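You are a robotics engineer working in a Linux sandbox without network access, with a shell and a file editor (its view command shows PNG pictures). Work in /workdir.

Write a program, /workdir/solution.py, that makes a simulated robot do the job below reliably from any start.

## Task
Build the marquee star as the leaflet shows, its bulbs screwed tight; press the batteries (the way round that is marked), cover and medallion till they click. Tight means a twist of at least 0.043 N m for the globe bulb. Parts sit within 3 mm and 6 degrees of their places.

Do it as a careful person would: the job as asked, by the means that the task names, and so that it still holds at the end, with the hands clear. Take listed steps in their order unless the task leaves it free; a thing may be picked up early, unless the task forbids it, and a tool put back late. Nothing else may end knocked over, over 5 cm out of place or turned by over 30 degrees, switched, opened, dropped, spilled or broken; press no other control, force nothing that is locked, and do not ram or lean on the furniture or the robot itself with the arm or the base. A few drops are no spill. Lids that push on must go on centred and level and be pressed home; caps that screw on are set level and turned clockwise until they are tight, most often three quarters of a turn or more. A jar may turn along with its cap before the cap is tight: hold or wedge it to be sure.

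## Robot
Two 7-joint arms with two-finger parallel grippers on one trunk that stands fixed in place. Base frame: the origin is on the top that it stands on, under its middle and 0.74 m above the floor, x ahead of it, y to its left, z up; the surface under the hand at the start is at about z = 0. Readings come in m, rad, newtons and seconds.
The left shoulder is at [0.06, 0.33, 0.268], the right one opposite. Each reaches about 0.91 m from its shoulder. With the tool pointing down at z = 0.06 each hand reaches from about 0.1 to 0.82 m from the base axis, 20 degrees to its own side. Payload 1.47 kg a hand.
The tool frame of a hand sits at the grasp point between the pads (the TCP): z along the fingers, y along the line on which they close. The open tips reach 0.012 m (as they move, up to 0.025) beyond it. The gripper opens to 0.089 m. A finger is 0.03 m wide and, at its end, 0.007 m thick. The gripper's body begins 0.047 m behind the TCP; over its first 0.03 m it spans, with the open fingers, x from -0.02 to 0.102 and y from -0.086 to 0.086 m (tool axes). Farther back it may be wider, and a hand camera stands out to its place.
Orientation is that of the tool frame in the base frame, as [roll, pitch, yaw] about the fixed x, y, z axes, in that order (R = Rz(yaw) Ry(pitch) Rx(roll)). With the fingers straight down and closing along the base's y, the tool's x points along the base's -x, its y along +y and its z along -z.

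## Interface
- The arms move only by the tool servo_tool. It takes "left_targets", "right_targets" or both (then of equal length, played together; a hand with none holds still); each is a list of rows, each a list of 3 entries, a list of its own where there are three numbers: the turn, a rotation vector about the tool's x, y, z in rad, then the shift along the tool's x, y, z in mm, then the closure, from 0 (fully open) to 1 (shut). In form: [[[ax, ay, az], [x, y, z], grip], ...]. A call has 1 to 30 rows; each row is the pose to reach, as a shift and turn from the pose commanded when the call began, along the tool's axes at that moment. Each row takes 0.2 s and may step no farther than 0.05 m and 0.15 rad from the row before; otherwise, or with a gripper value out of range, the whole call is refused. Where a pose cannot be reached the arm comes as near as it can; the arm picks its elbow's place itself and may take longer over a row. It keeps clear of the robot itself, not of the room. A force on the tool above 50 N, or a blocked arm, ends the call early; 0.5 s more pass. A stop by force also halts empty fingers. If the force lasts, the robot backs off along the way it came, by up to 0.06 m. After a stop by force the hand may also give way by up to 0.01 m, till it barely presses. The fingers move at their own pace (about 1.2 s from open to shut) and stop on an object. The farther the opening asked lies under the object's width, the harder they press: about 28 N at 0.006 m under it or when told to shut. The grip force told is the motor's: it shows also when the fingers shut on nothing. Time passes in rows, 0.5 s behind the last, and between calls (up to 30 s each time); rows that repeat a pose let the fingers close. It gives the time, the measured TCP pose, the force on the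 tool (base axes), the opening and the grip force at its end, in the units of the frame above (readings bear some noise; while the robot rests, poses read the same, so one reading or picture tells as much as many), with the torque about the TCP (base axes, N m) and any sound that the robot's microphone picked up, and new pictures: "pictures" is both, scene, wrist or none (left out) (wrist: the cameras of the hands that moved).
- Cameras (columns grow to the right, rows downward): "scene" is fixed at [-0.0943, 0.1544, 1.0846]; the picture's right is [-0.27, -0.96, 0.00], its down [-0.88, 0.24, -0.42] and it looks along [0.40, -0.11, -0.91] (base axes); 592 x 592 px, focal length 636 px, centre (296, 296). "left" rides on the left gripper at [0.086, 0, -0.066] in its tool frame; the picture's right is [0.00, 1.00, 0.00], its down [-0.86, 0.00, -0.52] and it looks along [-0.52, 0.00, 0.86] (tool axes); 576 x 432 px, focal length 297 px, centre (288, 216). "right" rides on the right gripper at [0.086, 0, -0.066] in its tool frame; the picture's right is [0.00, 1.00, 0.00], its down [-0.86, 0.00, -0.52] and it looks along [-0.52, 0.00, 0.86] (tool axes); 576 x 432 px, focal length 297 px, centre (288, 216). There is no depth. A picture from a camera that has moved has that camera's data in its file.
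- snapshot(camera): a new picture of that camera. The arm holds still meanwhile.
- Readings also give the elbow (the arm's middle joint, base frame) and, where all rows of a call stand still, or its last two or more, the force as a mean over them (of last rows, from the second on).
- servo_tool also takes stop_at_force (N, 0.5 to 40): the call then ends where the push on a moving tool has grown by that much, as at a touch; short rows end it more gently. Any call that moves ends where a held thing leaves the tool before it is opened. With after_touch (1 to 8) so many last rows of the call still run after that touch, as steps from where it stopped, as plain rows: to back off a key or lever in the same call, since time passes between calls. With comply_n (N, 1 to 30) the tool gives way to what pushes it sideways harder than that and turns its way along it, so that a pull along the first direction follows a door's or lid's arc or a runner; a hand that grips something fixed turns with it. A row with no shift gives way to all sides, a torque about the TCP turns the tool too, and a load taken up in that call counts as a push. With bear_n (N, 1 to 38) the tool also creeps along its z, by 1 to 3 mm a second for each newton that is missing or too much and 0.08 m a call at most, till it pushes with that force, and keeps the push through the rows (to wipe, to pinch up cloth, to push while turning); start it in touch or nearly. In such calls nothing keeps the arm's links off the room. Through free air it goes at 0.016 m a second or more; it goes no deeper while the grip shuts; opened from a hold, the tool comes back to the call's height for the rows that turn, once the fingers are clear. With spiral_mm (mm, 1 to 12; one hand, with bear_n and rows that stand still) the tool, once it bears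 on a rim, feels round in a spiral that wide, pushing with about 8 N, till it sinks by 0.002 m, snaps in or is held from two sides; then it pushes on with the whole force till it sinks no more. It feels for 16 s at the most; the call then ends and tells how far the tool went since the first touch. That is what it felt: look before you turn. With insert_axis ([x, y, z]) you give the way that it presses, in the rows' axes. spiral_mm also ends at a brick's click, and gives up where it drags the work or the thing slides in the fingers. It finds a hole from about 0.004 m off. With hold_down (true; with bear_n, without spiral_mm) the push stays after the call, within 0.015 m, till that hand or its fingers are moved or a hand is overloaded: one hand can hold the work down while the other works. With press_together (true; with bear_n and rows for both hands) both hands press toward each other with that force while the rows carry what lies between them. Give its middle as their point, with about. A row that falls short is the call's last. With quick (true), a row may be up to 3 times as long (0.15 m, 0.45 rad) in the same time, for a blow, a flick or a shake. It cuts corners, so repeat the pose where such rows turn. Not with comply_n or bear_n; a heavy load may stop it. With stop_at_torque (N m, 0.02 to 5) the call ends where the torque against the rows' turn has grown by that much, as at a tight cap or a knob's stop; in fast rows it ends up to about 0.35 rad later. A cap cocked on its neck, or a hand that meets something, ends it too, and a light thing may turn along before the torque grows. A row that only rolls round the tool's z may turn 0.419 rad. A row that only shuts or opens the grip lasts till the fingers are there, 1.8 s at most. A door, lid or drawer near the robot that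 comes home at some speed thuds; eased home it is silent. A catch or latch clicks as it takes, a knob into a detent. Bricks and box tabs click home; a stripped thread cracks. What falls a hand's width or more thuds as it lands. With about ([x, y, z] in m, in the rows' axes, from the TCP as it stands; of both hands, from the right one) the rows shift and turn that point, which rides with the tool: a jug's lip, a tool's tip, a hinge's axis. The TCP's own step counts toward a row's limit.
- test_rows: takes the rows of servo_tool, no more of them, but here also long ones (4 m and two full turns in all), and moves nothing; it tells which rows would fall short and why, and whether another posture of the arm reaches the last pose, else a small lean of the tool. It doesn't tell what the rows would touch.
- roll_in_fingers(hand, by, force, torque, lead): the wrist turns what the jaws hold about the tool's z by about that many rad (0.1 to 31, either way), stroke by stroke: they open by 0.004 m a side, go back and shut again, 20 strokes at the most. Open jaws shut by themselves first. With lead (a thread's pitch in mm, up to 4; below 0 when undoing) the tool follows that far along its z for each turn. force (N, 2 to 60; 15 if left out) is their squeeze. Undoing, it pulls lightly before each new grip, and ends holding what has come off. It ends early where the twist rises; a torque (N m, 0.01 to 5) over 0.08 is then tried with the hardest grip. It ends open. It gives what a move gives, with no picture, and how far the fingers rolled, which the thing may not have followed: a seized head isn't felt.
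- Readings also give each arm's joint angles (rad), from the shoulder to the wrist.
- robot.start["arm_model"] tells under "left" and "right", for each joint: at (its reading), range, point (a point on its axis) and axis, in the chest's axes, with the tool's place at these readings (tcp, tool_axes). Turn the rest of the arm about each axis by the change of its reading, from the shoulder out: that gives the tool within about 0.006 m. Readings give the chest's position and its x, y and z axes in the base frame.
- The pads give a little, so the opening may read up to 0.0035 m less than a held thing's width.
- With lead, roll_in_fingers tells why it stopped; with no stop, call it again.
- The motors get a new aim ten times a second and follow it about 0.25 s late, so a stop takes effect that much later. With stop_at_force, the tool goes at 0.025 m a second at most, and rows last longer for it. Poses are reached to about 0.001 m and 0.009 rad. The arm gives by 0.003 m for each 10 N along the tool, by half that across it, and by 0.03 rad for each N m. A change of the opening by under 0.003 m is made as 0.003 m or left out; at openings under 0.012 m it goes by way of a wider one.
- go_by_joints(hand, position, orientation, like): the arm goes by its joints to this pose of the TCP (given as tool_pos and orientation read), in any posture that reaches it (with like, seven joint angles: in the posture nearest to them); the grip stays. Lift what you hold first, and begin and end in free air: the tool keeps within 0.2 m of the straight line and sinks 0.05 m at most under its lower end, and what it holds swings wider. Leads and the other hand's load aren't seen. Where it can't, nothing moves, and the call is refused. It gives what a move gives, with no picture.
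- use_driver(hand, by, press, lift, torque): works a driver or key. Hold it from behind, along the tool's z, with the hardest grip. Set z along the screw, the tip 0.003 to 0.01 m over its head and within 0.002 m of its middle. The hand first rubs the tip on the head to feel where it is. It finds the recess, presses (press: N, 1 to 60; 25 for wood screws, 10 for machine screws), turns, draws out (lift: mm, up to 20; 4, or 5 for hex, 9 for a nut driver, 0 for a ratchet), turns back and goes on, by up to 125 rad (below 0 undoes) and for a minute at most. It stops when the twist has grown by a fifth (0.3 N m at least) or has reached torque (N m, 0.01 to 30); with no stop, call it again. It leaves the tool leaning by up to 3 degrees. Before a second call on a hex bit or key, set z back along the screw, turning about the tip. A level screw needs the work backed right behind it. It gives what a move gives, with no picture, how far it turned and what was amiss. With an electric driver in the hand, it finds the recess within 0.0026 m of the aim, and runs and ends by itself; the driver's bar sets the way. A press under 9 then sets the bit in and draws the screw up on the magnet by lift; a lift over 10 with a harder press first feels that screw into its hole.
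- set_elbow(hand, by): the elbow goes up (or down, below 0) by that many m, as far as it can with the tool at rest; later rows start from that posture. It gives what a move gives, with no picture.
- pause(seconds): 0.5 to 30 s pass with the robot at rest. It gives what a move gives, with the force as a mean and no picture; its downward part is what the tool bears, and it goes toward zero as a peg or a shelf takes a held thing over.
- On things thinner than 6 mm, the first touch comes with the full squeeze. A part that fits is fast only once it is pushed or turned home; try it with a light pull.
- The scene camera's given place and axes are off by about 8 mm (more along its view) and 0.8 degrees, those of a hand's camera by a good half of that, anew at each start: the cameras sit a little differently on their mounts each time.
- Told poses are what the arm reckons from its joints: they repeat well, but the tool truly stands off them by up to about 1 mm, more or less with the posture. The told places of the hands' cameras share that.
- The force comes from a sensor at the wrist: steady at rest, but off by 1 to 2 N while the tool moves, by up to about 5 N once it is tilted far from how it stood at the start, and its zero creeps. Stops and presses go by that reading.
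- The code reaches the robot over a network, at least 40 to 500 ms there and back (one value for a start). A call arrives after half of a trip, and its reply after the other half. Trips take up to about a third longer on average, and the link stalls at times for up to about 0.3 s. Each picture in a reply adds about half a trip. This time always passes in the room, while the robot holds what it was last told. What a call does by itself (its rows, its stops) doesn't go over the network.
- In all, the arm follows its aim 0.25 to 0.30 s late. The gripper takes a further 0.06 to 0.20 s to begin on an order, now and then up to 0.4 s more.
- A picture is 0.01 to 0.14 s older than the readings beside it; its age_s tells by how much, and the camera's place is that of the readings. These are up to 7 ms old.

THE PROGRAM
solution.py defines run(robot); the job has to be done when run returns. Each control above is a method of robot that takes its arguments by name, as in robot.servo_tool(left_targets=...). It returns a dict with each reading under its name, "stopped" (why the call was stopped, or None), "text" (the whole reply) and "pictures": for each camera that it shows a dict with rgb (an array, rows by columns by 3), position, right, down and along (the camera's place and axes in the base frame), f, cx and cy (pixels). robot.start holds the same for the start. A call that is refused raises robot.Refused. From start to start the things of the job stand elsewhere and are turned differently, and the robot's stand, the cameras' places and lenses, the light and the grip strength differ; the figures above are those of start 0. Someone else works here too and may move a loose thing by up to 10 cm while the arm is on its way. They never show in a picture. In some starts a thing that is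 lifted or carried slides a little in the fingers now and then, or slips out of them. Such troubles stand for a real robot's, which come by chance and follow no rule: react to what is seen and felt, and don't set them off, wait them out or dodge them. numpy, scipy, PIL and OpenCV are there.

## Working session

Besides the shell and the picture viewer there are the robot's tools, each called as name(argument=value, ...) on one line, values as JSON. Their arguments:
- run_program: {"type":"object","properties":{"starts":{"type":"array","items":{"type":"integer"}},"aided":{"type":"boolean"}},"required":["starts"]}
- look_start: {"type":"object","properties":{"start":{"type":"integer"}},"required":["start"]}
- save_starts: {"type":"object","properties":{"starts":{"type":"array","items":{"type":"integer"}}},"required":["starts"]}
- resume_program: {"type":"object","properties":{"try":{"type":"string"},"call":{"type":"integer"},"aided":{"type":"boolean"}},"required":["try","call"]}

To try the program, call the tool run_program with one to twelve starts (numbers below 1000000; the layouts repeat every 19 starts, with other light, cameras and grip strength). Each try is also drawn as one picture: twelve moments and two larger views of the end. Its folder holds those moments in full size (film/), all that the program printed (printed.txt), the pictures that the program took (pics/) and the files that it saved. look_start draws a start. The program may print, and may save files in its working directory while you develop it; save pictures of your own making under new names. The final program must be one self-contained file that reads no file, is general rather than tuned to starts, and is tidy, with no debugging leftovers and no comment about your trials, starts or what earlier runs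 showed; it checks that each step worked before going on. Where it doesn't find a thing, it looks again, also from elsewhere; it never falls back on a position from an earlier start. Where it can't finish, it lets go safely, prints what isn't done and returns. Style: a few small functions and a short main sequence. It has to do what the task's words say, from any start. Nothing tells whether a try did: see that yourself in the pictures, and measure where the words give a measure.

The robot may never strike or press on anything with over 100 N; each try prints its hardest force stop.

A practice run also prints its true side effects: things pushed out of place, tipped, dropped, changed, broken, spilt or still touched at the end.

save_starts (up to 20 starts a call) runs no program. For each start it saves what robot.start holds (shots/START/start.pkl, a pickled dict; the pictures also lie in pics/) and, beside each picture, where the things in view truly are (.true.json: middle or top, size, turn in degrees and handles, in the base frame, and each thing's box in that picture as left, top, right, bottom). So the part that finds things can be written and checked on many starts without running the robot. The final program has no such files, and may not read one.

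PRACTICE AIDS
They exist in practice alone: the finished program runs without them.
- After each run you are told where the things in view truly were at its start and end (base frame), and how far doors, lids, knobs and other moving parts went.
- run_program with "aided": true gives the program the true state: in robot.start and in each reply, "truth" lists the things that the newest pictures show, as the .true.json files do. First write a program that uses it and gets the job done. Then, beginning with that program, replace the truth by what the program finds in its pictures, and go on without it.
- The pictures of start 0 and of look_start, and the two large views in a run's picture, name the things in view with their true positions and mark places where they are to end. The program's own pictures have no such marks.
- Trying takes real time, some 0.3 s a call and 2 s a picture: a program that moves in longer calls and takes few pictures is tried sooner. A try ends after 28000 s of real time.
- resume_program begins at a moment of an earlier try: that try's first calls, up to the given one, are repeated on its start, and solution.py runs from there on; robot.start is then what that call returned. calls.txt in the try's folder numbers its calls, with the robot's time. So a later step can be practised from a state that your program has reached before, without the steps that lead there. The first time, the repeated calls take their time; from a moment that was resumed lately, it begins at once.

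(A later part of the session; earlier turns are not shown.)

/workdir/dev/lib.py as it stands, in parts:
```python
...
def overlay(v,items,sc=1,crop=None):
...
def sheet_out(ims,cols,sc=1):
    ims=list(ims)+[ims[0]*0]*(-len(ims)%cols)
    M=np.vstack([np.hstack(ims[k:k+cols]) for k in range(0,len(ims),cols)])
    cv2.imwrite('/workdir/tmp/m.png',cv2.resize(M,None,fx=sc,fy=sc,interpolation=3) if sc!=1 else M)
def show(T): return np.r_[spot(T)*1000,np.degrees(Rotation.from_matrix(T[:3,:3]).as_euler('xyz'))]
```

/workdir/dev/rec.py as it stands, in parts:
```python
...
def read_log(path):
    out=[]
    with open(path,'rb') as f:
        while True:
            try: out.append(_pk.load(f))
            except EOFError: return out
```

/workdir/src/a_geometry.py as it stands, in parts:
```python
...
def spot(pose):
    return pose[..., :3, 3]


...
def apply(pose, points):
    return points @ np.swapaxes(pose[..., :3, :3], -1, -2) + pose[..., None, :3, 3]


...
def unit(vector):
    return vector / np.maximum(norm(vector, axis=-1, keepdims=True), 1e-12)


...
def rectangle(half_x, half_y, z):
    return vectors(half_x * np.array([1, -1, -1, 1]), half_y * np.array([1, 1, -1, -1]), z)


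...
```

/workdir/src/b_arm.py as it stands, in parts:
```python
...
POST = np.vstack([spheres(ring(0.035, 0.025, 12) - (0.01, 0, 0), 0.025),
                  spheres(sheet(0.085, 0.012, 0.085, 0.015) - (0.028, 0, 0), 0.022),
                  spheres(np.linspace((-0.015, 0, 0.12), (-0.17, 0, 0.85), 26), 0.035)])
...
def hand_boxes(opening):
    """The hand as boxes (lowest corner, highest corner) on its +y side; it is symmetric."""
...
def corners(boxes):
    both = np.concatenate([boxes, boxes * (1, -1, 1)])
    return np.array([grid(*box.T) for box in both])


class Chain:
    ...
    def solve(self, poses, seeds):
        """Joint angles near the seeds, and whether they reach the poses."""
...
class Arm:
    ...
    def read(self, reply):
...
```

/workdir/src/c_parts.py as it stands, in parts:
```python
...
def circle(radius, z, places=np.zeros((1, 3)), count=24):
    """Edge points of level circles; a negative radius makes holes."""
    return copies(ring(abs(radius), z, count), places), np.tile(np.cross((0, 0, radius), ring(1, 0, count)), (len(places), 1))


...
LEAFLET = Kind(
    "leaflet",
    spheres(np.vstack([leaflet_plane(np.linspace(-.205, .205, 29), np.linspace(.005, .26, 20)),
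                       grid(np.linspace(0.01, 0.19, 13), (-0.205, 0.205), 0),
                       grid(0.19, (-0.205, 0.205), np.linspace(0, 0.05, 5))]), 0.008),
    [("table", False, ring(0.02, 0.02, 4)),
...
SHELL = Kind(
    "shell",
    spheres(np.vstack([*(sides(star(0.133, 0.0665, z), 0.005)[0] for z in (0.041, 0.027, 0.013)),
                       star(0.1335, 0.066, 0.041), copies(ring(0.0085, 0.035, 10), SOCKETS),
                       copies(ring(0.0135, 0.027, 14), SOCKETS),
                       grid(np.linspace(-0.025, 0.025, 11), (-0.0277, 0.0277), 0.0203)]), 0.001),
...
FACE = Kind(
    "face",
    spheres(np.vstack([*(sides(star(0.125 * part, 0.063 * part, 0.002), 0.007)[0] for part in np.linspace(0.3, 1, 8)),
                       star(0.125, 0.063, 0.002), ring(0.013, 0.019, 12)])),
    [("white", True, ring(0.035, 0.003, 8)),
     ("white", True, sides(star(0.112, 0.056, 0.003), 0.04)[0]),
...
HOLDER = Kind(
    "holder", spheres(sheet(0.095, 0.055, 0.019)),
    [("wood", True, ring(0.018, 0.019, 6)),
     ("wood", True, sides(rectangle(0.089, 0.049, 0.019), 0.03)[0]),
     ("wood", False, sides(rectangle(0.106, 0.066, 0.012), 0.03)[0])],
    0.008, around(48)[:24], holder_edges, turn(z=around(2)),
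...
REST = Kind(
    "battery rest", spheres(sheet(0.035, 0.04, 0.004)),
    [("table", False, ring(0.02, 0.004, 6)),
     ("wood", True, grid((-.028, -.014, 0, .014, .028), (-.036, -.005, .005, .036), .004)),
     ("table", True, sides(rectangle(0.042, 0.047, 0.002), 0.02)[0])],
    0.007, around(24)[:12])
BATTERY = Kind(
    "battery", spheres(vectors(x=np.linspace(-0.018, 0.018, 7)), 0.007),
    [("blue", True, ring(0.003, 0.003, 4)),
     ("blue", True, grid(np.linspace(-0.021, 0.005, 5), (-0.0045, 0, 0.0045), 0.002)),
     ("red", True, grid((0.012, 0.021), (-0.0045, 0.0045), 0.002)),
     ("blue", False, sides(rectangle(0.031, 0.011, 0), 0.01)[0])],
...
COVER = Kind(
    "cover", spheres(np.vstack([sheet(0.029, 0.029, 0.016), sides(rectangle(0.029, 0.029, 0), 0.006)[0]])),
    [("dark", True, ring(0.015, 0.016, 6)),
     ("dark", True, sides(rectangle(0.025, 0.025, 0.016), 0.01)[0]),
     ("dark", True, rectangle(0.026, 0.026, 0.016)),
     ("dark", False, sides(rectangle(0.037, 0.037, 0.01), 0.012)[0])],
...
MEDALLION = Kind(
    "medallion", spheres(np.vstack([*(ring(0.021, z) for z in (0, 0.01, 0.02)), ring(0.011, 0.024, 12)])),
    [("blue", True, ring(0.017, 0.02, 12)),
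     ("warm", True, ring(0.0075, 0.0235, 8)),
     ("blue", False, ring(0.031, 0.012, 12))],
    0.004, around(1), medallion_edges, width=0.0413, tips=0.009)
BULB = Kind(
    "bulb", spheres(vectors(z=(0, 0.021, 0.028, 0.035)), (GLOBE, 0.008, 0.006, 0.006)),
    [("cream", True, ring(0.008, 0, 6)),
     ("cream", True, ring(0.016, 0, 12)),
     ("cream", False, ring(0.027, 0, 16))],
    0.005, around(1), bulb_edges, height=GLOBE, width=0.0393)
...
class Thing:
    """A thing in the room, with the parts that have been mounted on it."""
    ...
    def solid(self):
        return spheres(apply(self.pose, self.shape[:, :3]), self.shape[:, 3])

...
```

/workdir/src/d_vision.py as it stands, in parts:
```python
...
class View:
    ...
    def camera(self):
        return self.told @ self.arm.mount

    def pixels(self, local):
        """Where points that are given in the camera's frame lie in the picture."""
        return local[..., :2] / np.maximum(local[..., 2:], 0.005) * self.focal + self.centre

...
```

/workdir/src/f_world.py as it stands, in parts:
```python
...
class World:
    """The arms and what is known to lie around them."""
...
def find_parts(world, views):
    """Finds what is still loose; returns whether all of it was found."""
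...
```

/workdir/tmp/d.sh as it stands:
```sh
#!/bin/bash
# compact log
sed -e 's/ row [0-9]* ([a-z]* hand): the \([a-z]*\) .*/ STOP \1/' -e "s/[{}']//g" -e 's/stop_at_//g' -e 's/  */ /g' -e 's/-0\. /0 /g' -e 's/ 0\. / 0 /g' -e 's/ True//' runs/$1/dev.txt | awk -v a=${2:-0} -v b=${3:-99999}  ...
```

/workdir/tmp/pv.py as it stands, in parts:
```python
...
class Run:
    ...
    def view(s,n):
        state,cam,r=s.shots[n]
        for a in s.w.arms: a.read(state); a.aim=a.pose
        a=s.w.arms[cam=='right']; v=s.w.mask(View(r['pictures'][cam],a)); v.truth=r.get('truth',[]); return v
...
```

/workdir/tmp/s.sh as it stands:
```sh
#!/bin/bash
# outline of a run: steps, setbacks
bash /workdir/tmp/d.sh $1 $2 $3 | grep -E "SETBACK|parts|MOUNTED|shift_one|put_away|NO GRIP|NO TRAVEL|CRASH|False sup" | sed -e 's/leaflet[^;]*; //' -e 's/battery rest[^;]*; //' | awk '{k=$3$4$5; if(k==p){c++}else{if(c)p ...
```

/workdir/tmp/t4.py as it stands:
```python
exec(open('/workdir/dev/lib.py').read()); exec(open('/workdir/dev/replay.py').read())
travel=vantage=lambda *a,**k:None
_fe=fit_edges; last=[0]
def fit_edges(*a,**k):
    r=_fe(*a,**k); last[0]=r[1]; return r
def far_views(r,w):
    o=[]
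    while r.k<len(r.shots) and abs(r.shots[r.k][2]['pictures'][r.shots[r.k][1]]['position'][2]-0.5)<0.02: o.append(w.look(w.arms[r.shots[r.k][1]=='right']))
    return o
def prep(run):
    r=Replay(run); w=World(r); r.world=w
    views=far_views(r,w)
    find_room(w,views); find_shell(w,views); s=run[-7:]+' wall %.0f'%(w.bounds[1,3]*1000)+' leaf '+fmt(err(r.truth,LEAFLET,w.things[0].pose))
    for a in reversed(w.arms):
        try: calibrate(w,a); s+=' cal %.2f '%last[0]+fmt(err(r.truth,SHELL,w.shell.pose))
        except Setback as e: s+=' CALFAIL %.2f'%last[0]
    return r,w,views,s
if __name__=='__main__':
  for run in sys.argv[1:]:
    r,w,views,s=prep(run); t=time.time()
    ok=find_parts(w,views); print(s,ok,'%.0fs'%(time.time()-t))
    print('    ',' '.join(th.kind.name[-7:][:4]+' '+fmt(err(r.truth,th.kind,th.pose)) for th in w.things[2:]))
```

View /workdir/tmp/m.png

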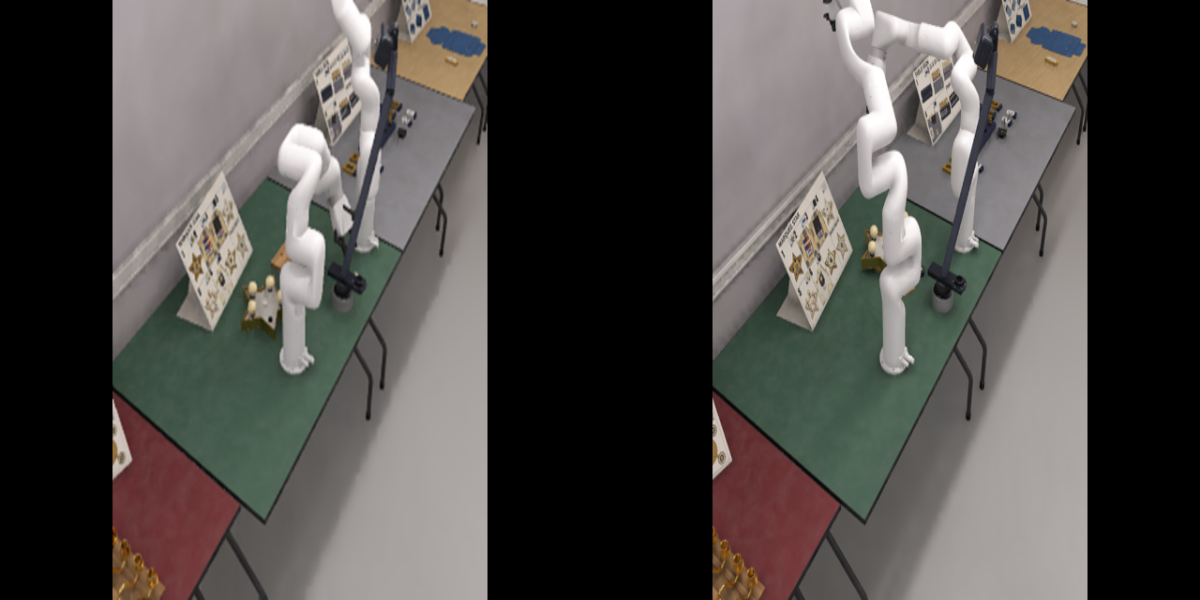

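```bash
cd /workdir && for s in 1 14; do echo "=== $s"; bash tmp/s.sh 015_start$s 0 9999 210 | head -32; done
```

```text
=== 1
 59 84 parts shell 283 -152 0; face 201 131 0; holder 383 -405 0; battery 272 -354 11; battery 214 -352 11
 88 157 MOUNTED battery
   x2
155 275 MOUNTED cover
178 307 MOUNTED face
252 430 MOUNTED bulb
279 475 see holder False sup 0.00 [ 382. -406.5 0 0. 0 90.1] moved 0.0 err 1/-1/-180
360 608 MOUNTED bulb
   x2
474 791 == shift_one
515 854 see holder False sup 0.00 [ 382.2 -406.2 0 0. 0 90.1] moved 0.0 err 1/-1/-180
592 982 MOUNTED bulb
597 988 see bulb False sup 0.00 [ 504.7 -322.9 19. 180. 77.4 51.6] moved 0.0 err 170/1/-79/10
   x2
603 995 == shift_one
603 995 SETBACK in shift_one : no hand can take the bulb
654 1061 parts shell 288 -147 0; holder 382 -405 0; medallion 325 -552 0; bulb 614 -467 19
681 1120 == shift_one
   x4
762 1260 SETBACK in fit_bulb : no hand can take the bulb to its place
806 1320 parts shell 288 -147 0; holder 382 -405 0; medallion 325 -553 0; bulb 358 209 20
828 1371 see holder False sup 0.00 [ 381.9 -406.2 0 0. 0 90.1] moved 0.0 err 1/-1/-180
835 1382 == shift_one
890 1479 NO GRIP w 53.9
   x7
939 1549 SETBACK in fit_bulb : cant get a grip on the bulb
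=== 14
 61 84 parts shell 344 206 0; face 394 520 0; holder 374 -85 0; battery 276 -12 11; battery 227 0 11; cover 
 67 120 see battery False sup 0.69 [275.8 -11.8 11. 0 0. 79.7] moved 0.0 err 1/0/-0
104 172 MOUNTED battery
   x2
181 292 MOUNTED cover
207 327 MOUNTED face
300 491 MOUNTED bulb
   x3
520 860 == shift_one
   x2
682 1173 MOUNTED bulb
688 1180 == shift_one
   x4
782 1345 NO GRIP w 53.6
   x11
863 1438 SETBACK in shift_one : cant get a grip on the bulb
914 1507 parts shell 347 207 0; holder 374 -86 0; medallion 228 -269 0; bulb 176 -123 18
932 1571 == shift_one
944 1594 NO GRIP w 53.6
   x11
1015 1676 SETBACK in shift_one : cant get a grip on the bulb
1059 1738 parts shell 347 207 0; holder 374 -86 0; medallion 228 -269 0; bulb 176 -123 19
1071 1793 == shift_one
1082 1816 NO GRIP w 53.6
   x4
1136 1901 == shift_one
1150 1926 NO GRIP w 53.6
   x11
1231 2022 SETBACK in shift_one : cant get a grip on the bulb
```

```bash
cd /workdir && bash tmp/d.sh 015_start1 592 900 | grep -v "^[0-9 ]* [lr] bear" | cut -c1-125 | head -75; echo ======; bash tmp/d.sh 015_start14 682 795 | grep -v "^[0-9 ]* [lr] bear" | cut -c1-125 | head -48
```

```text
592 982 MOUNTED bulb
594 985 == fit_bulb
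594 985 == stand_bulb
594 985 choose bulb [ 504.7 -322.9 19. ] None 0.8s
594 985 == inspect
597 988 see bulb False sup 0.00 [ 504.7 -322.9 19. 180. 77.4 51.6] moved 0.0 err 170/1/-79/10
600 990 see bulb False sup 0.00 [ 504.7 -322.9 19. 180. 77.4 51.6] moved 0.0 err 170/1/-79/10
603 995 see bulb sup 0.56 [ 493.6 -188.1 20. 180. 67. 178.1] moved 150.7 err 149/-35/0/67
603 995 choose bulb [ 493.6 -188.1 20. ] None 0.2s
603 995 == shift_one
603 995 choose bulb [ 493.6 -188.1 20. ] None 0.2s
603 995 choose bulb [ 493.6 -188.1 20. ] None 0.2s
603 995 SETBACK in shift_one : no hand can take the bulb
603 995 == clear_hands
604 998 == survey
654 1061 parts leaflet 460 -25 0; shell 288 -147 0; holder 382 -405 0; battery rest 242 -353 0; medallion 325 -552 0; bulb 61
654 1061 == fit_bulb
654 1061 == stand_bulb
654 1061 choose bulb [ 614.4 -466.8 19.3] (right, tilt 30) 1.0s
658 1085 see bulb sup 0.98 [ 614.1 -466.8 19.1 180. 68.3 -28.3] moved 2.1 err 0/-1/-159/1
658 1085 choose bulb [ 614.1 -466.8 19.1] (right, tilt 30) 0.5s
663 1091 see bulb sup 1.00 [ 614. -467. 18.9 180. 68.5 -28.5] moved 0.4 err 1/-1/-159/1
664 1093 gripped w 38.1
669 1102 hold bulb sup 0.95 change [-0.8 0.3 0.7 0.3 0.8 0.3] err 2/0/0/-0
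669 1102 see holder sup 0.74 [ 383.1 -403.9 0 0. 0 90.2] moved 1.3 err 2/-1/-180
672 1107 hold bulb sup 0.94 change [ 0.4 0 -0.4 -0.3 -0.2 0.1] err 2/-1/0/-2
672 1107 see holder sup 0.79 [ 383. -404.3 0 0. 0 90.2] moved 0.4 err 1/-1/-180
674 1112 r force: 3 z 56.1 w 38.1 F 0.0 1.7 -0.1 Tz 0.0 q7 1.24 STOP force
674 1112 lower: over seat -0.1 off [ 0.5 -0.2 -0.1 0 0.2 -0.4] aim-pose [ 0 0.1 -0.4 -0.1 0 -0.2]
676 1114 choose bulb [ 413.4 -371.2 45.9] None 1.4s
676 1114 == inspect
681 1120 see bulb sup 0.90 [ 410.5 -367.7 45.4 180. 8.2 126.6] moved 35.4 err 1/-1/0/0
681 1120 choose bulb [ 410.5 -367.7 45.4] None 1.2s
681 1120 == shift_one
681 1120 choose bulb [ 410.5 -367.7 45.4] None 0.2s
681 1120 choose bulb [ 410.5 -367.7 45.4] (right, tilt 8) 1.1s
685 1126 see bulb sup 1.00 [ 410.6 -367.6 44.9 180. 8.2 124.8] moved 1.1 err 1/-1/0/0
685 1126 choose bulb [ 410.6 -367.6 44.9] (right, tilt 8) 0.3s
690 1131 see bulb sup 0.81 [ 410.8 -368. 45.7 180. 7.4 125.4] moved 1.0 err 2/-0/0/-1
691 1133 gripped w 39.7
697 1145 r force: 3 z 53.2 w 39.7 F 0.3 0.7 0.2 Tz 0.01 q7 0.89 STOP force
697 1145 lower: over seat -0.9 off [ 0.6 -0.8 -0.9 0 0. 0 ] aim-pose [ 0.4 -1.1 0 0 0 0 ]
699 1147 choose bulb [390.6 29.2 39.8] (left, tilt 8) 0.2s
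706 1158 see bulb sup 0.98 [342.6 14.6 17.7 0 69. 18.1] moved 77.3 err 2/-1/-52/-4
706 1158 choose bulb [342.6 14.6 17.7] None 0.6s
706 1158 == shift_one
706 1158 choose bulb [342.6 14.6 17.7] (left, tilt 14) 2.2s
709 1168 see bulb sup 0.98 [341.9 14.4 17.7 0 65.3 18.4] moved 2.1 err 2/-0/-52/-0
709 1168 choose bulb [341.9 14.4 17.7] (left, tilt 14) 2.3s
714 1176 see bulb sup 0.79 [341.9 14.4 17.2 0 65.1 18.5] moved 0.4 err 2/-1/-52/-0
715 1178 gripped w 38.1
721 1190 l force: 3 z 34.0 w 38.1 F 0.4 0.0 0.3 Tz 0.01 q7 0.87 STOP force
721 1190 lower: over seat -0.4 off [ 0.2 -0.4 -0.4 -0.2 -0.1 0 ] aim-pose [ 0.3 -0.3 0.2 0 -0.2 0 ]
723 1192 choose bulb [330.2 239.6 19.6] None 1.5s
723 1192 == shift_one
723 1192 choose bulb [330.2 239.6 19.6] (left, tilt 0) 0.7s
727 1197 see bulb sup 1.00 [336.2 247.5 19. 180. 77. 172.2] moved 12.3 err 1/-0/-159/1
727 1197 choose bulb [336.2 247.5 19. ] (left, tilt 0) 2.7s
730 1202 see bulb sup 1.00 [ 335.8 247.5 18.7 -180. 77. 172.3] moved 0.5 err 1/-1/-159/1
730 1202 choose bulb [335.8 247.5 18.7] (left, tilt 0) 0.7s
735 1208 see bulb sup 0.86 [336. 247.3 18.8 180. 79.2 173.5] moved 1.4 err 1/-0/-157/3
736 1210 gripped w 38.4
742 1225 l force: 3 z 33.4 w 38.4 F 0.4 -0.1 0.5 Tz -0.02 q7 -2.42 STOP force
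742 1225 lower: over seat -0.6 off [-0.5 0.2 -0.6 0 0 -0.1] aim-pose [-0.6 0.5 -0.5 -0.2 0.2 -0.1]
744 1227 choose bulb [329.5 240.2 19.4] None 1.0s
744 1227 == shift_one
744 1227 choose bulb [329.5 240.2 19.4] (left, tilt 0) 0.9s
748 1235 see bulb sup 0.98 [321.5 239.7 19. 180. 66.8 -1.8] moved 13.9 err 1/-1/-159/-0
748 1235 choose bulb [321.5 239.7 19. ] (left, tilt 0) 0.8s
753 1241 see bulb sup 0.96 [321.4 239.5 18.9 180. 67. 40.6] moved 22.2 err 8/-1/-116/0
754 1244 gripped w 38.4
760 1257 l force: 3 z 33.4 w 38.4 F 0.6 -0.2 0.8 Tz -0.03 q7 -1.59 STOP force
760 1257 lower: over seat -1.1 off [0 0.1 -1.1 0 0 -0.1] aim-pose [-0.5 -0.1 0.3 0 0 0.1]
762 1260 SETBACK in fit_bulb : no hand can take the bulb to its place
762 1260 == clear_hands
======
682 1173 MOUNTED bulb
684 1176 == fit_bulb
684 1176 == stand_bulb
684 1176 choose bulb [450.5 -3.8 17.8] None 0.3s
684 1176 == inspect
688 1180 see bulb sup 1.00 [450.3 -3.9 18. 0 65.6 136.5] moved 0.3 err 0/0/-22/-1
688 1180 choose bulb [450.3 -3.9 18. ] None 0.2s
688 1180 == shift_one
688 1180 choose bulb [450.3 -3.9 18. ] None 0.5s
688 1180 choose bulb [450.3 -3.9 18. ] (right, tilt 30) 0.6s
693 1190 see bulb sup 0.99 [450.4 -3.9 17.7 0 64.3 136.6] moved 0.7 err 0/0/-21/1
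693 1190 choose bulb [450.4 -3.9 17.7] (right, tilt 30) 0.6s
699 1197 see bulb sup 0.98 [450.7 -4. 17.3 0 65.9 136.8] moved 1.0 err 0/-1/-21/-1
700 1199 gripped w 39.7
703 1203 REFUSED go_by_joints right load room 30 30 self 30 30 q [ 0.5 0.7 0 1.4 0.2 1.5 -2.7] -> [ 1.2 -0.3 0.1 2.8 -0.5 1. 
710 1221 r force: 3 z 30.7 w 39.7 F 0.1 0.2 0.6 Tz -0.02 q7 2.62 STOP force
710 1221 lower: over seat -2.8 off [-0.3 0.3 -2.8 0.2 0.3 0.2] aim-pose [-0.3 -0.3 -0.1 0.1 0.2 0.1]
712 1223 choose bulb [ 209.7 -119.7 17.2] None 0.9s
712 1223 == shift_one
712 1223 choose bulb [ 209.7 -119.7 17.2] (right, tilt 14) 1.9s
717 1233 see bulb sup 0.98 [ 210. -119.9 17.7 0 66.7 -87.7] moved 0.9 err 0/-0/-21/-2
717 1233 choose bulb [ 210. -119.9 17.7] (right, tilt 14) 0.7s
723 1240 see bulb sup 0.82 [ 209.9 -120. 17.6 0 63.1 -87.9] moved 1.9 err 0/0/-21/2
724 1242 gripped w 39.2
731 1257 r force: 3 z 33.4 w 39.2 F 0.1 0.0 0.4 Tz 0.0 q7 -2.63 STOP force
731 1257 lower: over seat -0.9 off [ 0.6 -0.1 -0.9 0 0 0.3] aim-pose [ 0.4 0 -0.2 -0.1 0 0.1]
733 1259 choose bulb [ 240.6 -120.1 19.1] None 1.2s
733 1259 == shift_one
733 1259 choose bulb [ 240.6 -120.1 19.1] (left, tilt 0) 0.6s
741 1274 see bulb sup 0.97 [ 249.1 -119.4 19.4 -180. 68.3 -180. ] moved 13.5 err 1/-0/-159/1
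741 1274 choose bulb [ 249.1 -119.4 19.4] (left, tilt 0) 0.6s
747 1281 see bulb sup 0.86 [ 249. -119.5 19.4 180. 69.1 179.3] moved 0.6 err 1/-0/-160/2
748 1284 gripped w 38.1
755 1298 l force: 3 z 35.0 w 38.1 F 0.3 0.4 0.4 Tz 0.0 q7 2.38 STOP force
755 1298 lower: over seat -0.1 off [ 0 0. -0.1 0.3 -0.3 0.3] aim-pose [-0.2 0 -0.7 0.3 0 0.2]
757 1300 choose bulb [ 180. -120. 19.9] (left, tilt 36) 2.2s
764 1317 see bulb sup 0.98 [ 177.2 -123.7 18.7 -180. 76.7 -93. ] moved 7.1 err 1/-1/157/1
764 1317 choose bulb [ 177.2 -123.7 18.7] (left, tilt 41) 1.0s
768 1321 see bulb sup 0.97 [ 177.2 -123.5 18.5 -180. 76.9 -92.8] moved 0.3 err 1/-1/157/1
768 1321 choose bulb [ 177.2 -123.5 18.5] None 1.2s
768 1321 == shift_one
768 1321 choose bulb [ 177.2 -123.5 18.5] (left, tilt 0) 2.0s
775 1336 see bulb sup 0.90 [ 176.1 -122.1 18.8 -180. 75.3 -94. ] moved 2.1 err 2/-1/156/-1
775 1336 choose bulb [ 176.1 -122.1 18.8] (left, tilt 0) 0.6s
781 1343 see bulb sup 0.91 [ 176.5 -122.5 19.1 180. 67.1 -44.4] moved 26.3 err 7/-2/-154/-9
782 1345 NO GRIP w 53.6
783 1345 see bulb sup 0.89 [ 176.4 -122.5 18.5 -180. 75.8 -94.1] moved 26.4 err 1/-1/156/-0
783 1345 choose bulb [ 176.4 -122.5 18.5] (left, tilt 0) 0.7s
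```

```bash
cd /workdir && cat dev/fake.py dev/lib.py dev/replay.py dev/rec.py tmp/t15.py; python - <<'E'
exec(open('/workdir/dev/rec.py').read())
L=read_log('/workdir/runs/015_start1/log.pkl'); n=0; last=None
for name,kw,r in L[1:]:
    if isinstance(r,str): continue
    n+=1
    if name=='snapshot':
        b=sorted((round(t['centre'][0]*1000),round(t['centre'][1]*1000)) for t in r.get('truth',[]) if t['name']=='globe bulb' and t['centre'][0]>0.45 and t['centre'][2]<0.03)
        if b and b!=last and n<660: print(n,b); last=b
E
```

```text
class FakeRobot:
    """kinematic stand-in to catch errors before a real try"""
    class Refused(Exception): pass
    def __init__(s,start,pics):
        s.start=start; s.state={k:v for k,v in start.items()}; s.pics=list(pics); s.log=[]
        s.ch={n:Arm(s,n).chain for n in('left','right')}
    def setpose(s,n,T,q):
        s.state=dict(s.state); s.state[n+'_tool_pos']=list(spot(T)); s.state[n+'_orientation']=list(Rotation.from_matrix(T[:3,:3]).as_euler('xyz')); s.state[n+'_joint angles']=list(q); s.state['stopped']=None; s.state['text']=''
        return s.state
    def go_by_joints(s,hand,position,orientation,like):
        s.log.append((hand,np.round(like,2))); return s.setpose(hand,frame(position,Rotation.from_euler('xyz',orientation).as_rotvec()),like)
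    def servo_tool(s,**kw):
        n='left' if 'left_targets' in kw else 'right'; r=kw[n+'_targets'][-1]
        T=frame(s.state[n+'_tool_pos'],Rotation.from_euler('xyz',s.state[n+'_orientation']).as_rotvec())@frame(np.array(r[1])/1000,r[0])
        q,ok=s.ch[n].solve(T[None],np.array([s.state[n+'_joint angles']])); s.setpose(n,T,q[0]); s.state[n+'_gripper_width']=0.0887*(1-r[2]); return s.state
    def snapshot(s,camera):
        p=s.pics.pop(0) if len(s.pics)>1 else s.pics[0]
        return {'pictures':{camera:p}}
import glob,pickle,json,sys,time
for _f in sorted(glob.glob('/workdir/src/*.py')): exec(compile(open(_f).read(),_f,'exec'))
exec(open('/workdir/dev/rec.py').read())
np.set_printoptions(precision=1,suppress=True,linewidth=170)
class FakeArm:
    def __init__(s,pose,width,mount=np.eye(4),doubt=0.001): s.pose=pose;s.width=width;s.mount=mount;s.doubt=doubt
def old(f,fix=None):
    d=pickle.load(open(f,'rb'));T=np.eye(4);T[:3,:3]=d['R'];T[:3,3]=d['p']
    v=View(d['pic'],FakeArm(T,d['w'],np.eye(4) if fix is None else frame(fix[:3],fix[3:6]),0.008 if fix is None else 0.001));v.rgb=d['pic']['rgb'];return v
PAL={'table':(0,90,0),'white':(255,255,255),'cream':(255,255,0),'wood':(160,100,60),'gold':(255,140,0),'dark':(255,0,255),'blue':(0,0,255),'red':(255,0,0)}
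def classes(v):
    o=sum(v.colours[k][...,None]*np.array(c) for k,c in PAL.items())/np.maximum(1,sum(v.colours[k] for k in PAL))[...,None]
    return (o*(0.35+0.65*v.open[...,None])).astype(np.uint8)[...,::-1]
def overlay(v,items,sc=1,crop=None):
    im=cv2.resize((np.clip(v.image/2.6,0,1)**0.8*255).astype(np.uint8)[...,::-1],None,fx=sc,fy=sc,interpolation=cv2.INTER_CUBIC)
    for kind,pose in items:
        rel=inv(v.camera)@pose
        if kind.edges:
            P,E_,N=v.edges(kind,rel,2);px=v.pixels(apply(rel,P));good=abs(np.nan_to_num(((px-E_)*N).sum(1),nan=9))<1
        else: px=v.pixels(apply(rel,kind.solid[::3,:3]));good=np.ones(len(px),bool)
        for p,g in zip(px,good): cv2.circle(im,tuple(((p.clip(-999,999)+.5)*sc-.5).round().astype(int)),1,(255,255,0) if g else (255,0,255),-1)
    if crop:
        c=((v.pixels(spot(inv(v.camera)@items[0][1]))+.5)*sc).astype(int).clip(0,(576*sc,432*sc));h=crop//2
        im=cv2.copyMakeBorder(im,h,h,h,h,0)[c[1]:c[1]+crop,c[0]:c[0]+crop]
    return im
def sheet_out(ims,cols,sc=1):
    ims=list(ims)+[ims[0]*0]*(-len(ims)%cols)
    M=np.vstack([np.hstack(ims[k:k+cols]) for k in range(0,len(ims),cols)])
    cv2.imwrite('/workdir/tmp/m.png',cv2.resize(M,None,fx=sc,fy=sc,interpolation=3) if sc!=1 else M)
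def show(T): return np.r_[spot(T)*1000,np.degrees(Rotation.from_matrix(T[:3,:3]).as_euler('xyz'))]
NAMES={'shell':'star shell','face':'star face','holder':'bulb holder','battery rest':'battery rest','battery':'battery','cover':'battery cover','medallion':'medallion','bulb':'globe bulb','leaflet':'leaflet'}
MID={'shell':(0.0129,0,0.021),'bulb':(0,0,0.01),'holder':(0,0,.0095),'cover':(0,0,.008),'medallion':(0,0,.0125),'leaflet':(.092,0,.133),'battery rest':(0,0,.004),'face':(0,0,.0095)}
def err(truth,kind,pose):
    """(xy error mm, z error mm, yaw error deg) against the nearest true thing"""
    c=[t for t in truth if t['name']==NAMES[kind.name]]
    if not c: return (np.nan,)*3
    poses=pose@FIFTHS@shift(x=0.012) if kind is FACE else pose[None]
    P=spot(poses@frame(MID.get(kind.name,(0,0,0))))
    D=cdist(P[:,:2],np.array([t['centre'][:2] for t in c])); i,j=np.unravel_index(D.argmin(),D.shape); t=c[j]
    h=np.degrees(heading(pose))
    wrap=lambda a,m:(a+m/2)%m-m/2
    if kind is BULB: y=wrap(np.degrees(np.arctan2(pose[1,2],pose[0,2]))-t['yaw']-180,360) if t['tilt']>10 else 0; return 1000*D[i,j],1000*(P[i,2]-t['centre'][2]),y,np.degrees(slant(pose))-t['tilt']
    y={'shell':wrap(h-t['yaw']-90,360),'face':wrap(h-t['yaw']-90,72),'holder':wrap(h-t['yaw'],360),'cover':wrap(h-t['yaw'],180),'medallion':0,'leaflet':wrap(h-t['yaw']-90,360),'battery rest':wrap(h-t['yaw'],180)}.get(kind.name,wrap(h-t['yaw'],360))
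    return 1000*D[i,j],1000*(P[i,2]-t['centre'][2]),y
def fmt(e): return '/'.join('%.0f'%x for x in e)
class Replay:
    class Refused(Exception): pass
    def __init__(s,run):
        L=read_log(run+'/log.pkl'); s.start=L[0][2]; s.shots=[]; T={}; state=s.start
        for name,kw,rep in L:
            if isinstance(rep,str): continue
            for t in rep.get('truth',[]): T[(t['name'],tuple(t['centre']))]=t
            if 'left_tool_pos' in rep: state=rep
            if name=='snapshot': s.shots.append((state,kw['camera'],rep))
        s.truth=list(T.values()); s.k=0
    def snapshot(s,camera):
        state,cam,rep=s.shots[s.k]; s.k+=1; assert cam==camera,(cam,camera)
        for a in s.world.arms: a.read(state)
        return rep
import pickle as _pk, time as _tm
class Recorder:
    """dev only: logs every call and reply"""
    def __init__(s,robot):
        s._r=robot; s.start=robot.start; s.Refused=robot.Refused; s.n=0; s.f=open('log.pkl','wb'); s.t0=_tm.time(); s.wait=0
        _pk.dump(('start',{},robot.start),s.f)
    def __getattr__(s,name):
        fn=getattr(s._r,name)
        def call(**kw):
            t=_tm.time()
            try: r=fn(**kw)
            except s.Refused as e:
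                _pk.dump((name,kw,str(e)),s.f); s.f.flush(); raise
            s.wait+=_tm.time()-t; s.n+=1
            _pk.dump((name,kw,r),s.f); s.f.flush()
            return r
        return call
def read_log(path):
    out=[]
    with open(path,'rb') as f:
        while True:
            try: out.append(_pk.load(f))
            except EOFError: return out
exec(open('/workdir/tmp/t4.py').read().split("if __name__")[0])
ims=[]
for run,kind,near in (('runs/013_start7',COVER,(0.098,0.056)),('runs/013_start0',BULB,None)):
    r,w,views,s=prep(run); find_parts(w,views)
    for th in w.all(kind):
        if kind is BULB and choose(w,th,free_spots(w,th,as_it_is(th))) is not None and th.pose[2,2]<0: continue
        print(run,show(th.pose),fmt(err(r.truth,kind,th.pose)),'shell',show(w.shell.pose))
        print(' as is',choose(w,th,free_spots(w,th,as_it_is(th))) is not None)
        for T in ([th.pose,th.pose@turn(z=np.pi/2)] if kind is COVER else [th.pose]):
            th.pose=T; P=grips(th)
            for a in w.arms:
                ob=w.obstacles(a,[th],True); g=hand_clearance(P,kind.width+.014,ob,w.bounds); c,_=postures(w,a,P); c2=rate(w,a,P,kind.width+.014,[th],P@shift(z=-HOVER))
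                k=np.argsort(-g)[:6]; print('  ',a.name,'gaps',g[k]*1000,'tilt',np.degrees(slant(P[k])),'post',c[k],'rate',c2[k])
        v=max(views,key=lambda v:v.probe('light',spot(th.pose)[None])[1][0]); ims.append(overlay(v,[(kind,th.pose)],2,500))
sheet_out(ims,len(ims))
7 [(498, -330), (517, -410), (522, -465)]
260 [(498, -330), (522, -465), (606, -462)]
276 [(498, -330), (606, -462)]
499 [(606, -462)]
```

```bash
cd /workdir && bash tmp/d.sh 015_start1 252 276 | cut -c1-125 | head -24; grep " parts " runs/015_start1/dev.txt | head -1
```

```text
252 430 r bear_n: 3 z 77.1 w 39.7 F 0.2 -0.7 2.8 Tz 0.27 q7 2.28 
252 430 MOUNTED bulb
254 432 == fit_bulb
254 432 == stand_bulb
254 432 choose bulb [ 504.5 -323.4 17.3] None 0.6s
254 432 choose bulb [ 526.7 -410.7 18.3] (right, tilt 36) 1.3s
260 441 see bulb sup 0.99 [ 504. -323.4 19.1 180. 67.9 51.3] moved 94.1 err 1/-1/158/1
260 441 choose bulb [ 504. -323.4 19.1] None 0.8s
260 441 choose bulb [ 524.8 -475.2 18.7] (right, tilt 30) 1.5s
265 453 see bulb sup 0.89 [ 524.4 -474.3 18.9 180. 68.5 -79.9] moved 1.2 err 1/-1/158/1
265 453 choose bulb [ 524.4 -474.3 18.9] (right, tilt 30) 2.2s
270 461 see bulb sup 0.97 [ 524.4 -474.6 18.8 180. 68.2 -80.3] moved 0.3 err 1/-1/158/1
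271 464 gripped w 39.1
276 470 hold bulb sup 0.92 change [-0.5 0.3 1.1 0.1 0.7 -0.1] err 1/0/0/-0
276 470 see holder sup 0.99 [ 382. -406.5 0 0. 0 90.1] moved 1.4 err 1/-1/-180
 59   84 parts True leaflet 460 -25 0; shell 283 -152 0; face 201 131 0; holder 383 -405 0; battery rest 241 -354 0; battery 272 -354 11; battery 214 -352 11; cover 207 -473 0; medallion 325 -553 0; bulb 504 -323 17; bulb 412 -373 43; bulb 527 -411 18; bulb 525 -475 19; bulb 213 -635 15
```

```bash
cd /workdir && export OMP_NUM_THREADS=1 OPENBLAS_NUM_THREADS=1 && ls runs | tr '\n' ' '; mkdir -p lay && cat > tmp/mklay.py <<'E'
exec(open('/workdir/tmp/t4.py').read().split("if __name__")[0])
for run in sys.argv[1:]:
    r,w,views,s=prep(run); views+=far_views(r,w)
    ok=find_parts(w,views); n=int(run.split('start')[1])%19
    print(s,ok,len(w.things),flush=True)
    pickle.dump(dict(things=[(t.kind.name,t.pose) for t in w.things],table=w.table,bounds=w.bounds,covered=w.covered,start={k:v for k,v in r.start.items() if k!='pictures'}),open('/workdir/lay/%d.pkl'%n,'wb'))
E
(python tmp/mklay.py runs/015_start{0,1,3,4,5,6,7} > tmp/a.txt 2>&1 &  python tmp/mklay.py runs/015_start{11,12,13,14,15} runs/013_start{2,8,9,10} > tmp/b.txt 2>&1; wait); cat tmp/a.txt tmp/b.txt
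```

```text
002_start0 003_start3 004_start0 005_start0 006_start0 007_start0 008_start0 008_start1 008_start3 009_start0 009_start1 009_start12 009_start13 009_start2 009_start3 009_start4 009_start5 009_start6 009_start7 010_start0 011_start0 011_start2 011_start4 011_start6 012_start1 013_start0 013_start1 013_start2 013_start3 013_start4 013_start5 013_start6 013_start7 014_start10 014_start2 014_start8 014_start9 015_start0 015_start1 015_start11 015_start12 015_start13 015_start14 015_start15 015_start3 015_start4 015_start5 015_start6 015_start7 _start0 wall 784 leaf 5/-0/1 cal 0.99 0/-0/2 cal 0.99 0/-0/2 True 14
_start1 wall 788 leaf 3/-0/0 cal 1.00 0/0/2 cal 1.00 0/0/3 True 14
_start3 wall 485 leaf 2/0/-1 cal 1.00 0/0/2 cal 1.00 0/-0/1 True 14
_start4 wall 739 leaf 2/0/0 cal 1.00 0/0/1 cal 0.93 1/0/-1 True 14
_start5 wall 746 leaf 4/0/2 cal 1.00 1/0/0 cal 1.00 0/0/-0 True 14
_start6 wall 795 leaf 4/0/1 cal 1.00 0/0/-0 cal 1.00 0/0/-0 True 14
_start7 wall 806 leaf 4/-0/1 cal 1.00 0/-0/-0 cal 1.00 0/-0/8 True 14
start11 wall 755 leaf 2/-0/1 cal 1.00 0/0/2 cal 1.00 0/-0/3 True 14
start12 wall 793 leaf 4/-0/0 cal 1.00 1/-0/0 cal 1.00 1/-0/1 True 14
start13 wall 744 leaf 4/-0/-0 cal 1.00 0/0/0 cal 1.00 1/-0/-1 True 14
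start14 wall 787 leaf 4/0/1 cal 1.00 0/-0/2 cal 1.00 0/-0/2 True 14
start15 wall 740 leaf 8/0/-2 cal 1.00 1/0/0 cal 1.00 0/0/1 True 14
_start2 wall 750 leaf 4/0/0 cal 1.00 0/-0/-0 cal 1.00 1/-0/0 True 14
Traceback (most recent call last):
  File "/workdir/tmp/mklay.py", line 3, in <module>
    r,w,views,s=prep(run); views+=far_views(r,w)
                ~~~~^^^^^
  File "<string>", line 11, in prep
  File "<string>", line 19, in __init__
  File "<string>", line 20, in read_log
FileNotFoundError: [Errno 2] No such file or directory: 'runs/013_start8/log.pkl'
```

```bash
cd /workdir && export OMP_NUM_THREADS=1 OPENBLAS_NUM_THREADS=1 && python tmp/mklay.py runs/014_start{8,9,10}; cp -r src src_015
cat > tmp/lay.py <<'E'
exec(open('/workdir/dev/lib.py').read())
KINDS={k.name:k for k in (LEAFLET,SHELL,FACE,HOLDER,REST,BATTERY,COVER,MEDALLION,BULB)}
def load(n,robot=None):
    d=pickle.load(open('/workdir/lay/%d.pkl'%n,'rb'))
    class R: start=d['start']
    if robot: R=robot(d['start'])
    w=World(R); w.table,w.bounds,w.covered=d['table'],d['bounds'],d['covered']
    w.things=[Thing(KINDS[k],p) for k,p in d['things']]; w.shell=w.things[1]
    for a in w.arms: a.doubt=0.001
    return w
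def plan_view(w,centre,half=0.16,size=480,hands=()):
    im=np.full((size,size,3),255,np.uint8); sc=size/2/half
    px=lambda p:(int(size/2-(p[1]-centre[1])*sc),int(size/2-(p[0]-centre[0])*sc))
    for b in np.vstack([POST[POST[:,2]<.2],*(a.pedestal for a in w.arms)]): cv2.circle(im,px(b),max(1,int(b[3]*sc)),(200,200,200),1)
    for t in w.things:
        for b in t.solid():
            if b[2]<0.12: cv2.circle(im,px(b),max(1,int(b[3]*sc)),(0,0,255) if t.kind is BULB else (120,60,0),1)
    for T,op in hands:
        for box in corners(hand_boxes(op)):
            cv2.polylines(im,[cv2.convexHull(np.array([px(p) for p in apply(T,box)]))],True,(0,160,0),1)
    return im
E
cat > tmp/t16.py <<'E'
exec(open('/workdir/tmp/lay.py').read())
ims=[]
for n,c in ((0,(.389,.029)),(4,(.245,-.076)),(12,(.098,.036)),(8,(.445,0)),(9,(.352,-.139)),(1,(.36,-.1))):
    w=load(n); im=plan_view(w,c,size=400); cv2.putText(im,str(n),(5,20),0,.7,0,2); ims.append(im)
    th=min(w.things[2:],key=lambda t:norm(spot(t.pose)[:2]-c)); print(n,th.kind.name,show(th.pose))
sheet_out(ims,3)
E
python tmp/t16.py
```

```text
_start8 wall 785 leaf 6/0/-2 cal 0.94 1/-0/1 cal 0.99 0/-0/1 True 14
_start9 wall 799 leaf 1/0/0 cal 1.00 1/-0/-1 cal 1.00 0/-0/-1 True 14
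start10 wall 803 leaf 3/0/0 cal 1.00 0/0/-0 cal 1.00 1/-0/-0 True 14
0 bulb [ 387.9   29.1   19.1    0.    63.1 -152.1]
4 bulb [249.1 -83.6  18.  180.   69.2 -60.3]
12 battery [ 97.4  34.1  11.    0.    0.  -74.2]
8 bulb [449.2  -4.   18.2 180.   75.7 -69.6]
9 bulb [ 353.5 -137.6   44.9  180.     0.    -0. ]
1 bulb [ 504.5 -323.4   17.3  180.    68.7   50.5]
```

View /workdir/tmp/m.png

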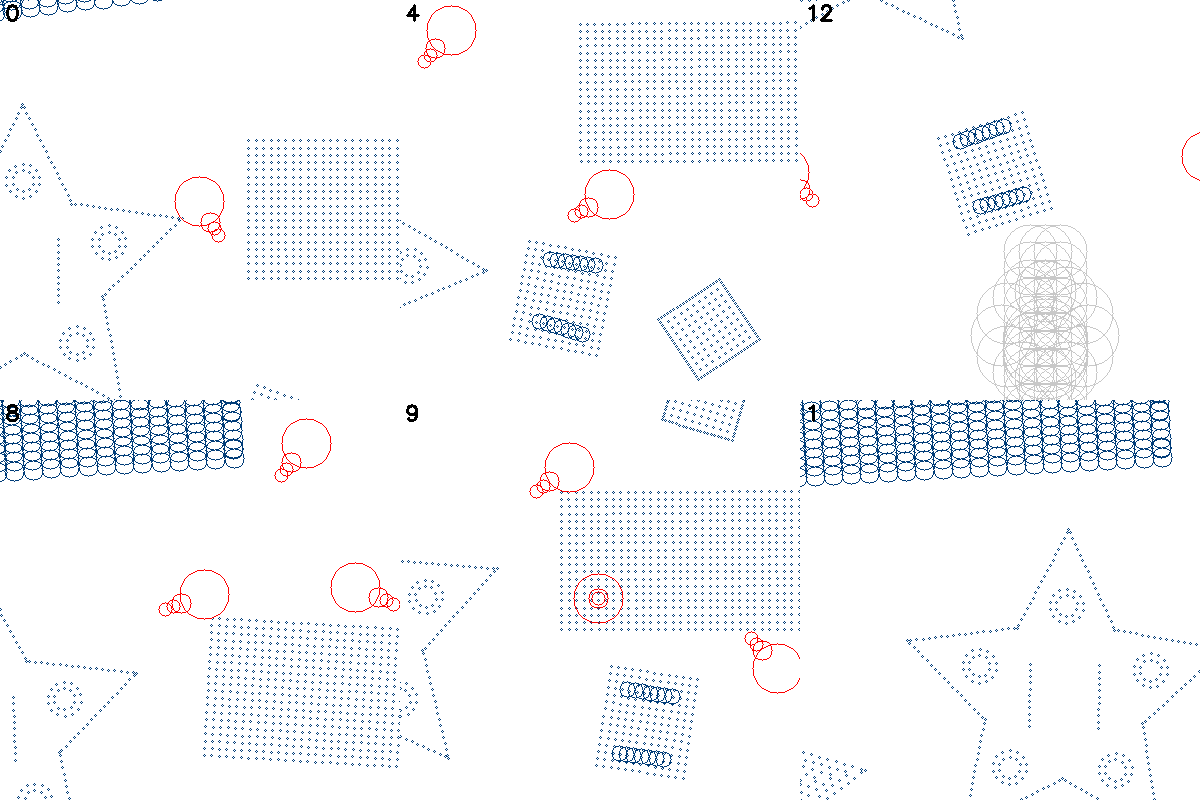

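```bash
cd /workdir && export OMP_NUM_THREADS=1 OPENBLAS_NUM_THREADS=1 && cat > tmp/t17.py <<'E'
exec(open('/workdir/tmp/pv.py').read())
R=Run('015_start12'); c=[]
for n in sorted(R.shots):
    state,cam,r=R.shots[n]; p=r['pictures'][cam]; C=np.array(p['position']); d=np.array((0.03,0,0.085))-C
    if d@p['along']/norm(d)>0.82: c.append((n,C))
print([(n,(C*1000).round().tolist()) for n,C in c][:14])
ims=[]; used=[]
for n,C in c:
    if any(norm(C-u)<0.1 for u in used): continue
    used.append(C); v=R.view(n); im=overlay(v,[],2)
    for z in (0.063,0.107):
        P=(v.pixels(apply(inv(v.camera),rectangle(0.107,0.034,z)-(0.028,0,0)))*2).astype(int); cv2.polylines(im,[P],True,(0,255,255) if z>0.1 else (255,0,255),1)
    q=(v.pixels(apply(inv(v.camera),np.array([(0.02,0,0.07)])))[0]*2).astype(int).clip(0,(1152,864))
    im=cv2.copyMakeBorder(im,220,220,220,220,0)[q[1]:q[1]+440,q[0]:q[0]+440]; cv2.putText(im,str(n),(5,20),0,.7,(0,255,255),2); ims.append(im)
sheet_out(ims[:6],3)
E
python tmp/t17.py
```

```text
[(15, [180.0, 150.0, 499.0]), (28, [180.0, -152.0, 501.0]), (108, [180.0, 150.0, 499.0]), (112, [300.0, 80.0, 499.0]), (133, [180.0, -151.0, 501.0]), (136, [300.0, -81.0, 501.0]), (146, [142.0, 149.0, 126.0]), (149, [128.0, 112.0, 237.0]), (152, [97.0, 33.0, 311.0]), (170, [180.0, 150.0, 499.0]), (174, [300.0, 80.0, 499.0]), (195, [180.0, -151.0, 501.0]), (198, [300.0, -81.0, 501.0]), (208, [134.0, 153.0, 126.0])]
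```

View /workdir/tmp/m.png

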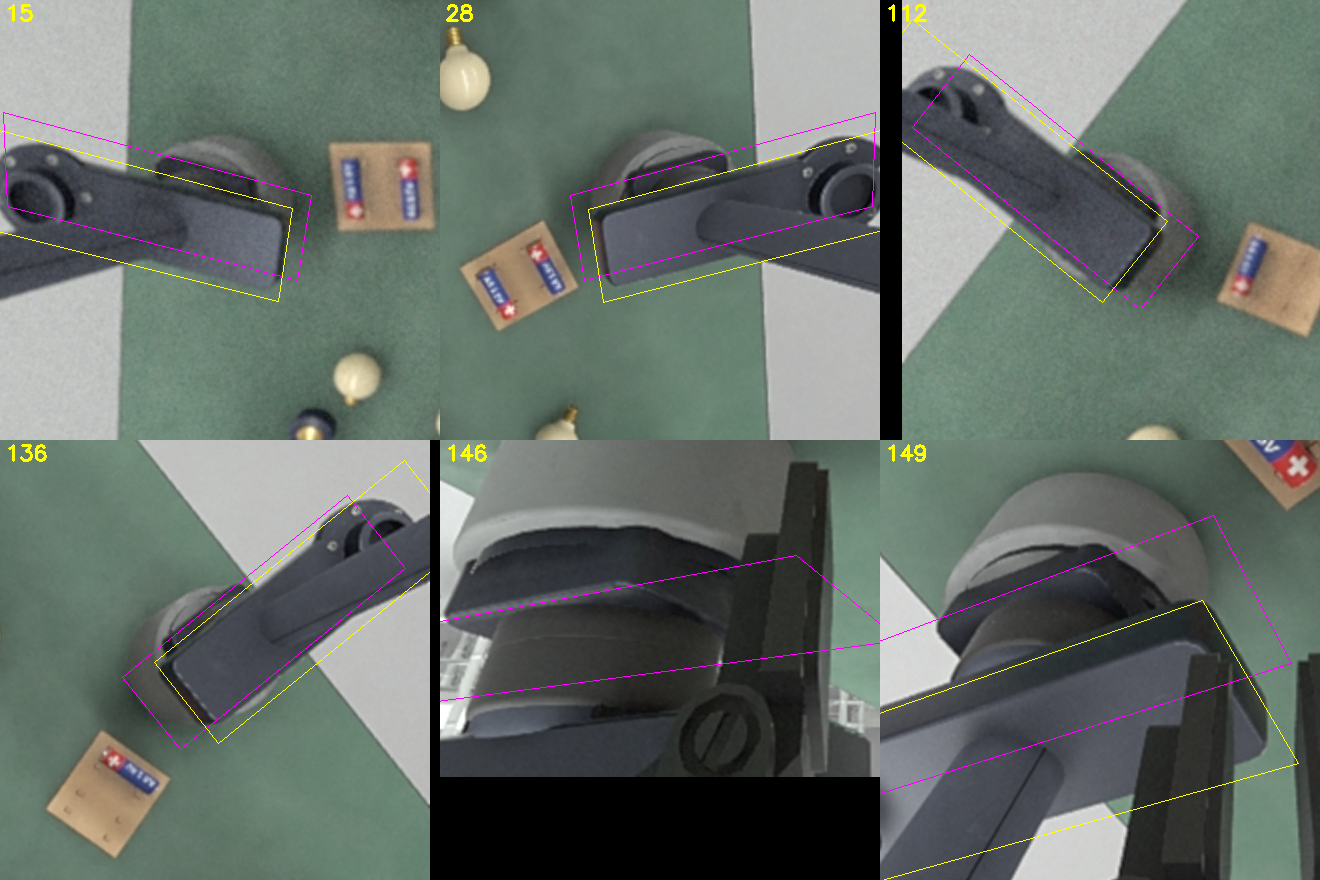

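```bash
cd /workdir && export OMP_NUM_THREADS=1 OPENBLAS_NUM_THREADS=1 && cat > tmp/t18.py <<'E'
exec(open('/workdir/tmp/pv.py').read())
R=Run('015_start12')
def ray(n,u,w):
    v=R.view(n); q=(v.pixels(apply(inv(v.camera),np.array([(0.02,0,0.07)])))[0]*2).astype(int).clip(0,(1152,864))
    p=(np.array([u,w])+q-220)/2; return spot(v.camera),unit(v.camera[:3,:3]@np.append((p-v.centre)/v.focal,1))
def tri(*rays):
    A=sum(np.eye(3)-np.outer(d,d) for c,d in rays); b=sum((np.eye(3)-np.outer(d,d))@c for c,d in rays); x=np.linalg.solve(A,b)
    return x*1000,[round(1000*norm(np.cross(x-c,d)),1) for c,d in rays]
print('top +y',tri(ray(15,283,221),ray(28,171,284),ray(149,332,203)))
print('top -y',tri(ray(15,275,286),ray(28,160,218)))
print('top +y',tri(ray(15,283,221),ray(28,171,284)))
v=R.view(149); 
for z in (0.08,0.09,0.1,0.11):
    for (u,w) in ((326,162),(332,203),(388,280)):
        c,d=ray(149,u,w); print(z,(c+d*(z-c[2])/d[2])*1000,end=' ')
    print()
ims=[overlay(R.view(n),[],2)[::1,::1] for n in (146,149)]
sheet_out(ims,2,0.6)
E
python tmp/t18.py
```

```text
top +y (array([ 73.9,  22.1, 107.2]), [np.float64(1.8), np.float64(1.8), np.float64(2.1)])
top -y (array([ 72.9, -25.2, 103.3]), [np.float64(1.1), np.float64(1.1)])
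top +y (array([ 72.4,  23. , 104.5]), [np.float64(1.0), np.float64(1.0)])
0.08 [69.  15.4 80. ] 0.08 [63.6 -0.3 80. ] 0.08 [ 66.6 -40.6  80. ] 
0.09 [72.9 22.  90. ] 0.09 [67.9  7.4 90. ] 0.09 [ 70.7 -30.1  90. ] 
0.1 [ 76.9  28.7 100. ] 0.1 [ 72.3  15.1 100. ] 0.1 [ 74.9 -19.7 100. ] 
0.11 [ 80.9  35.3 110. ] 0.11 [ 76.6  22.8 110. ] 0.11 [ 79.   -9.2 110. ] 
```

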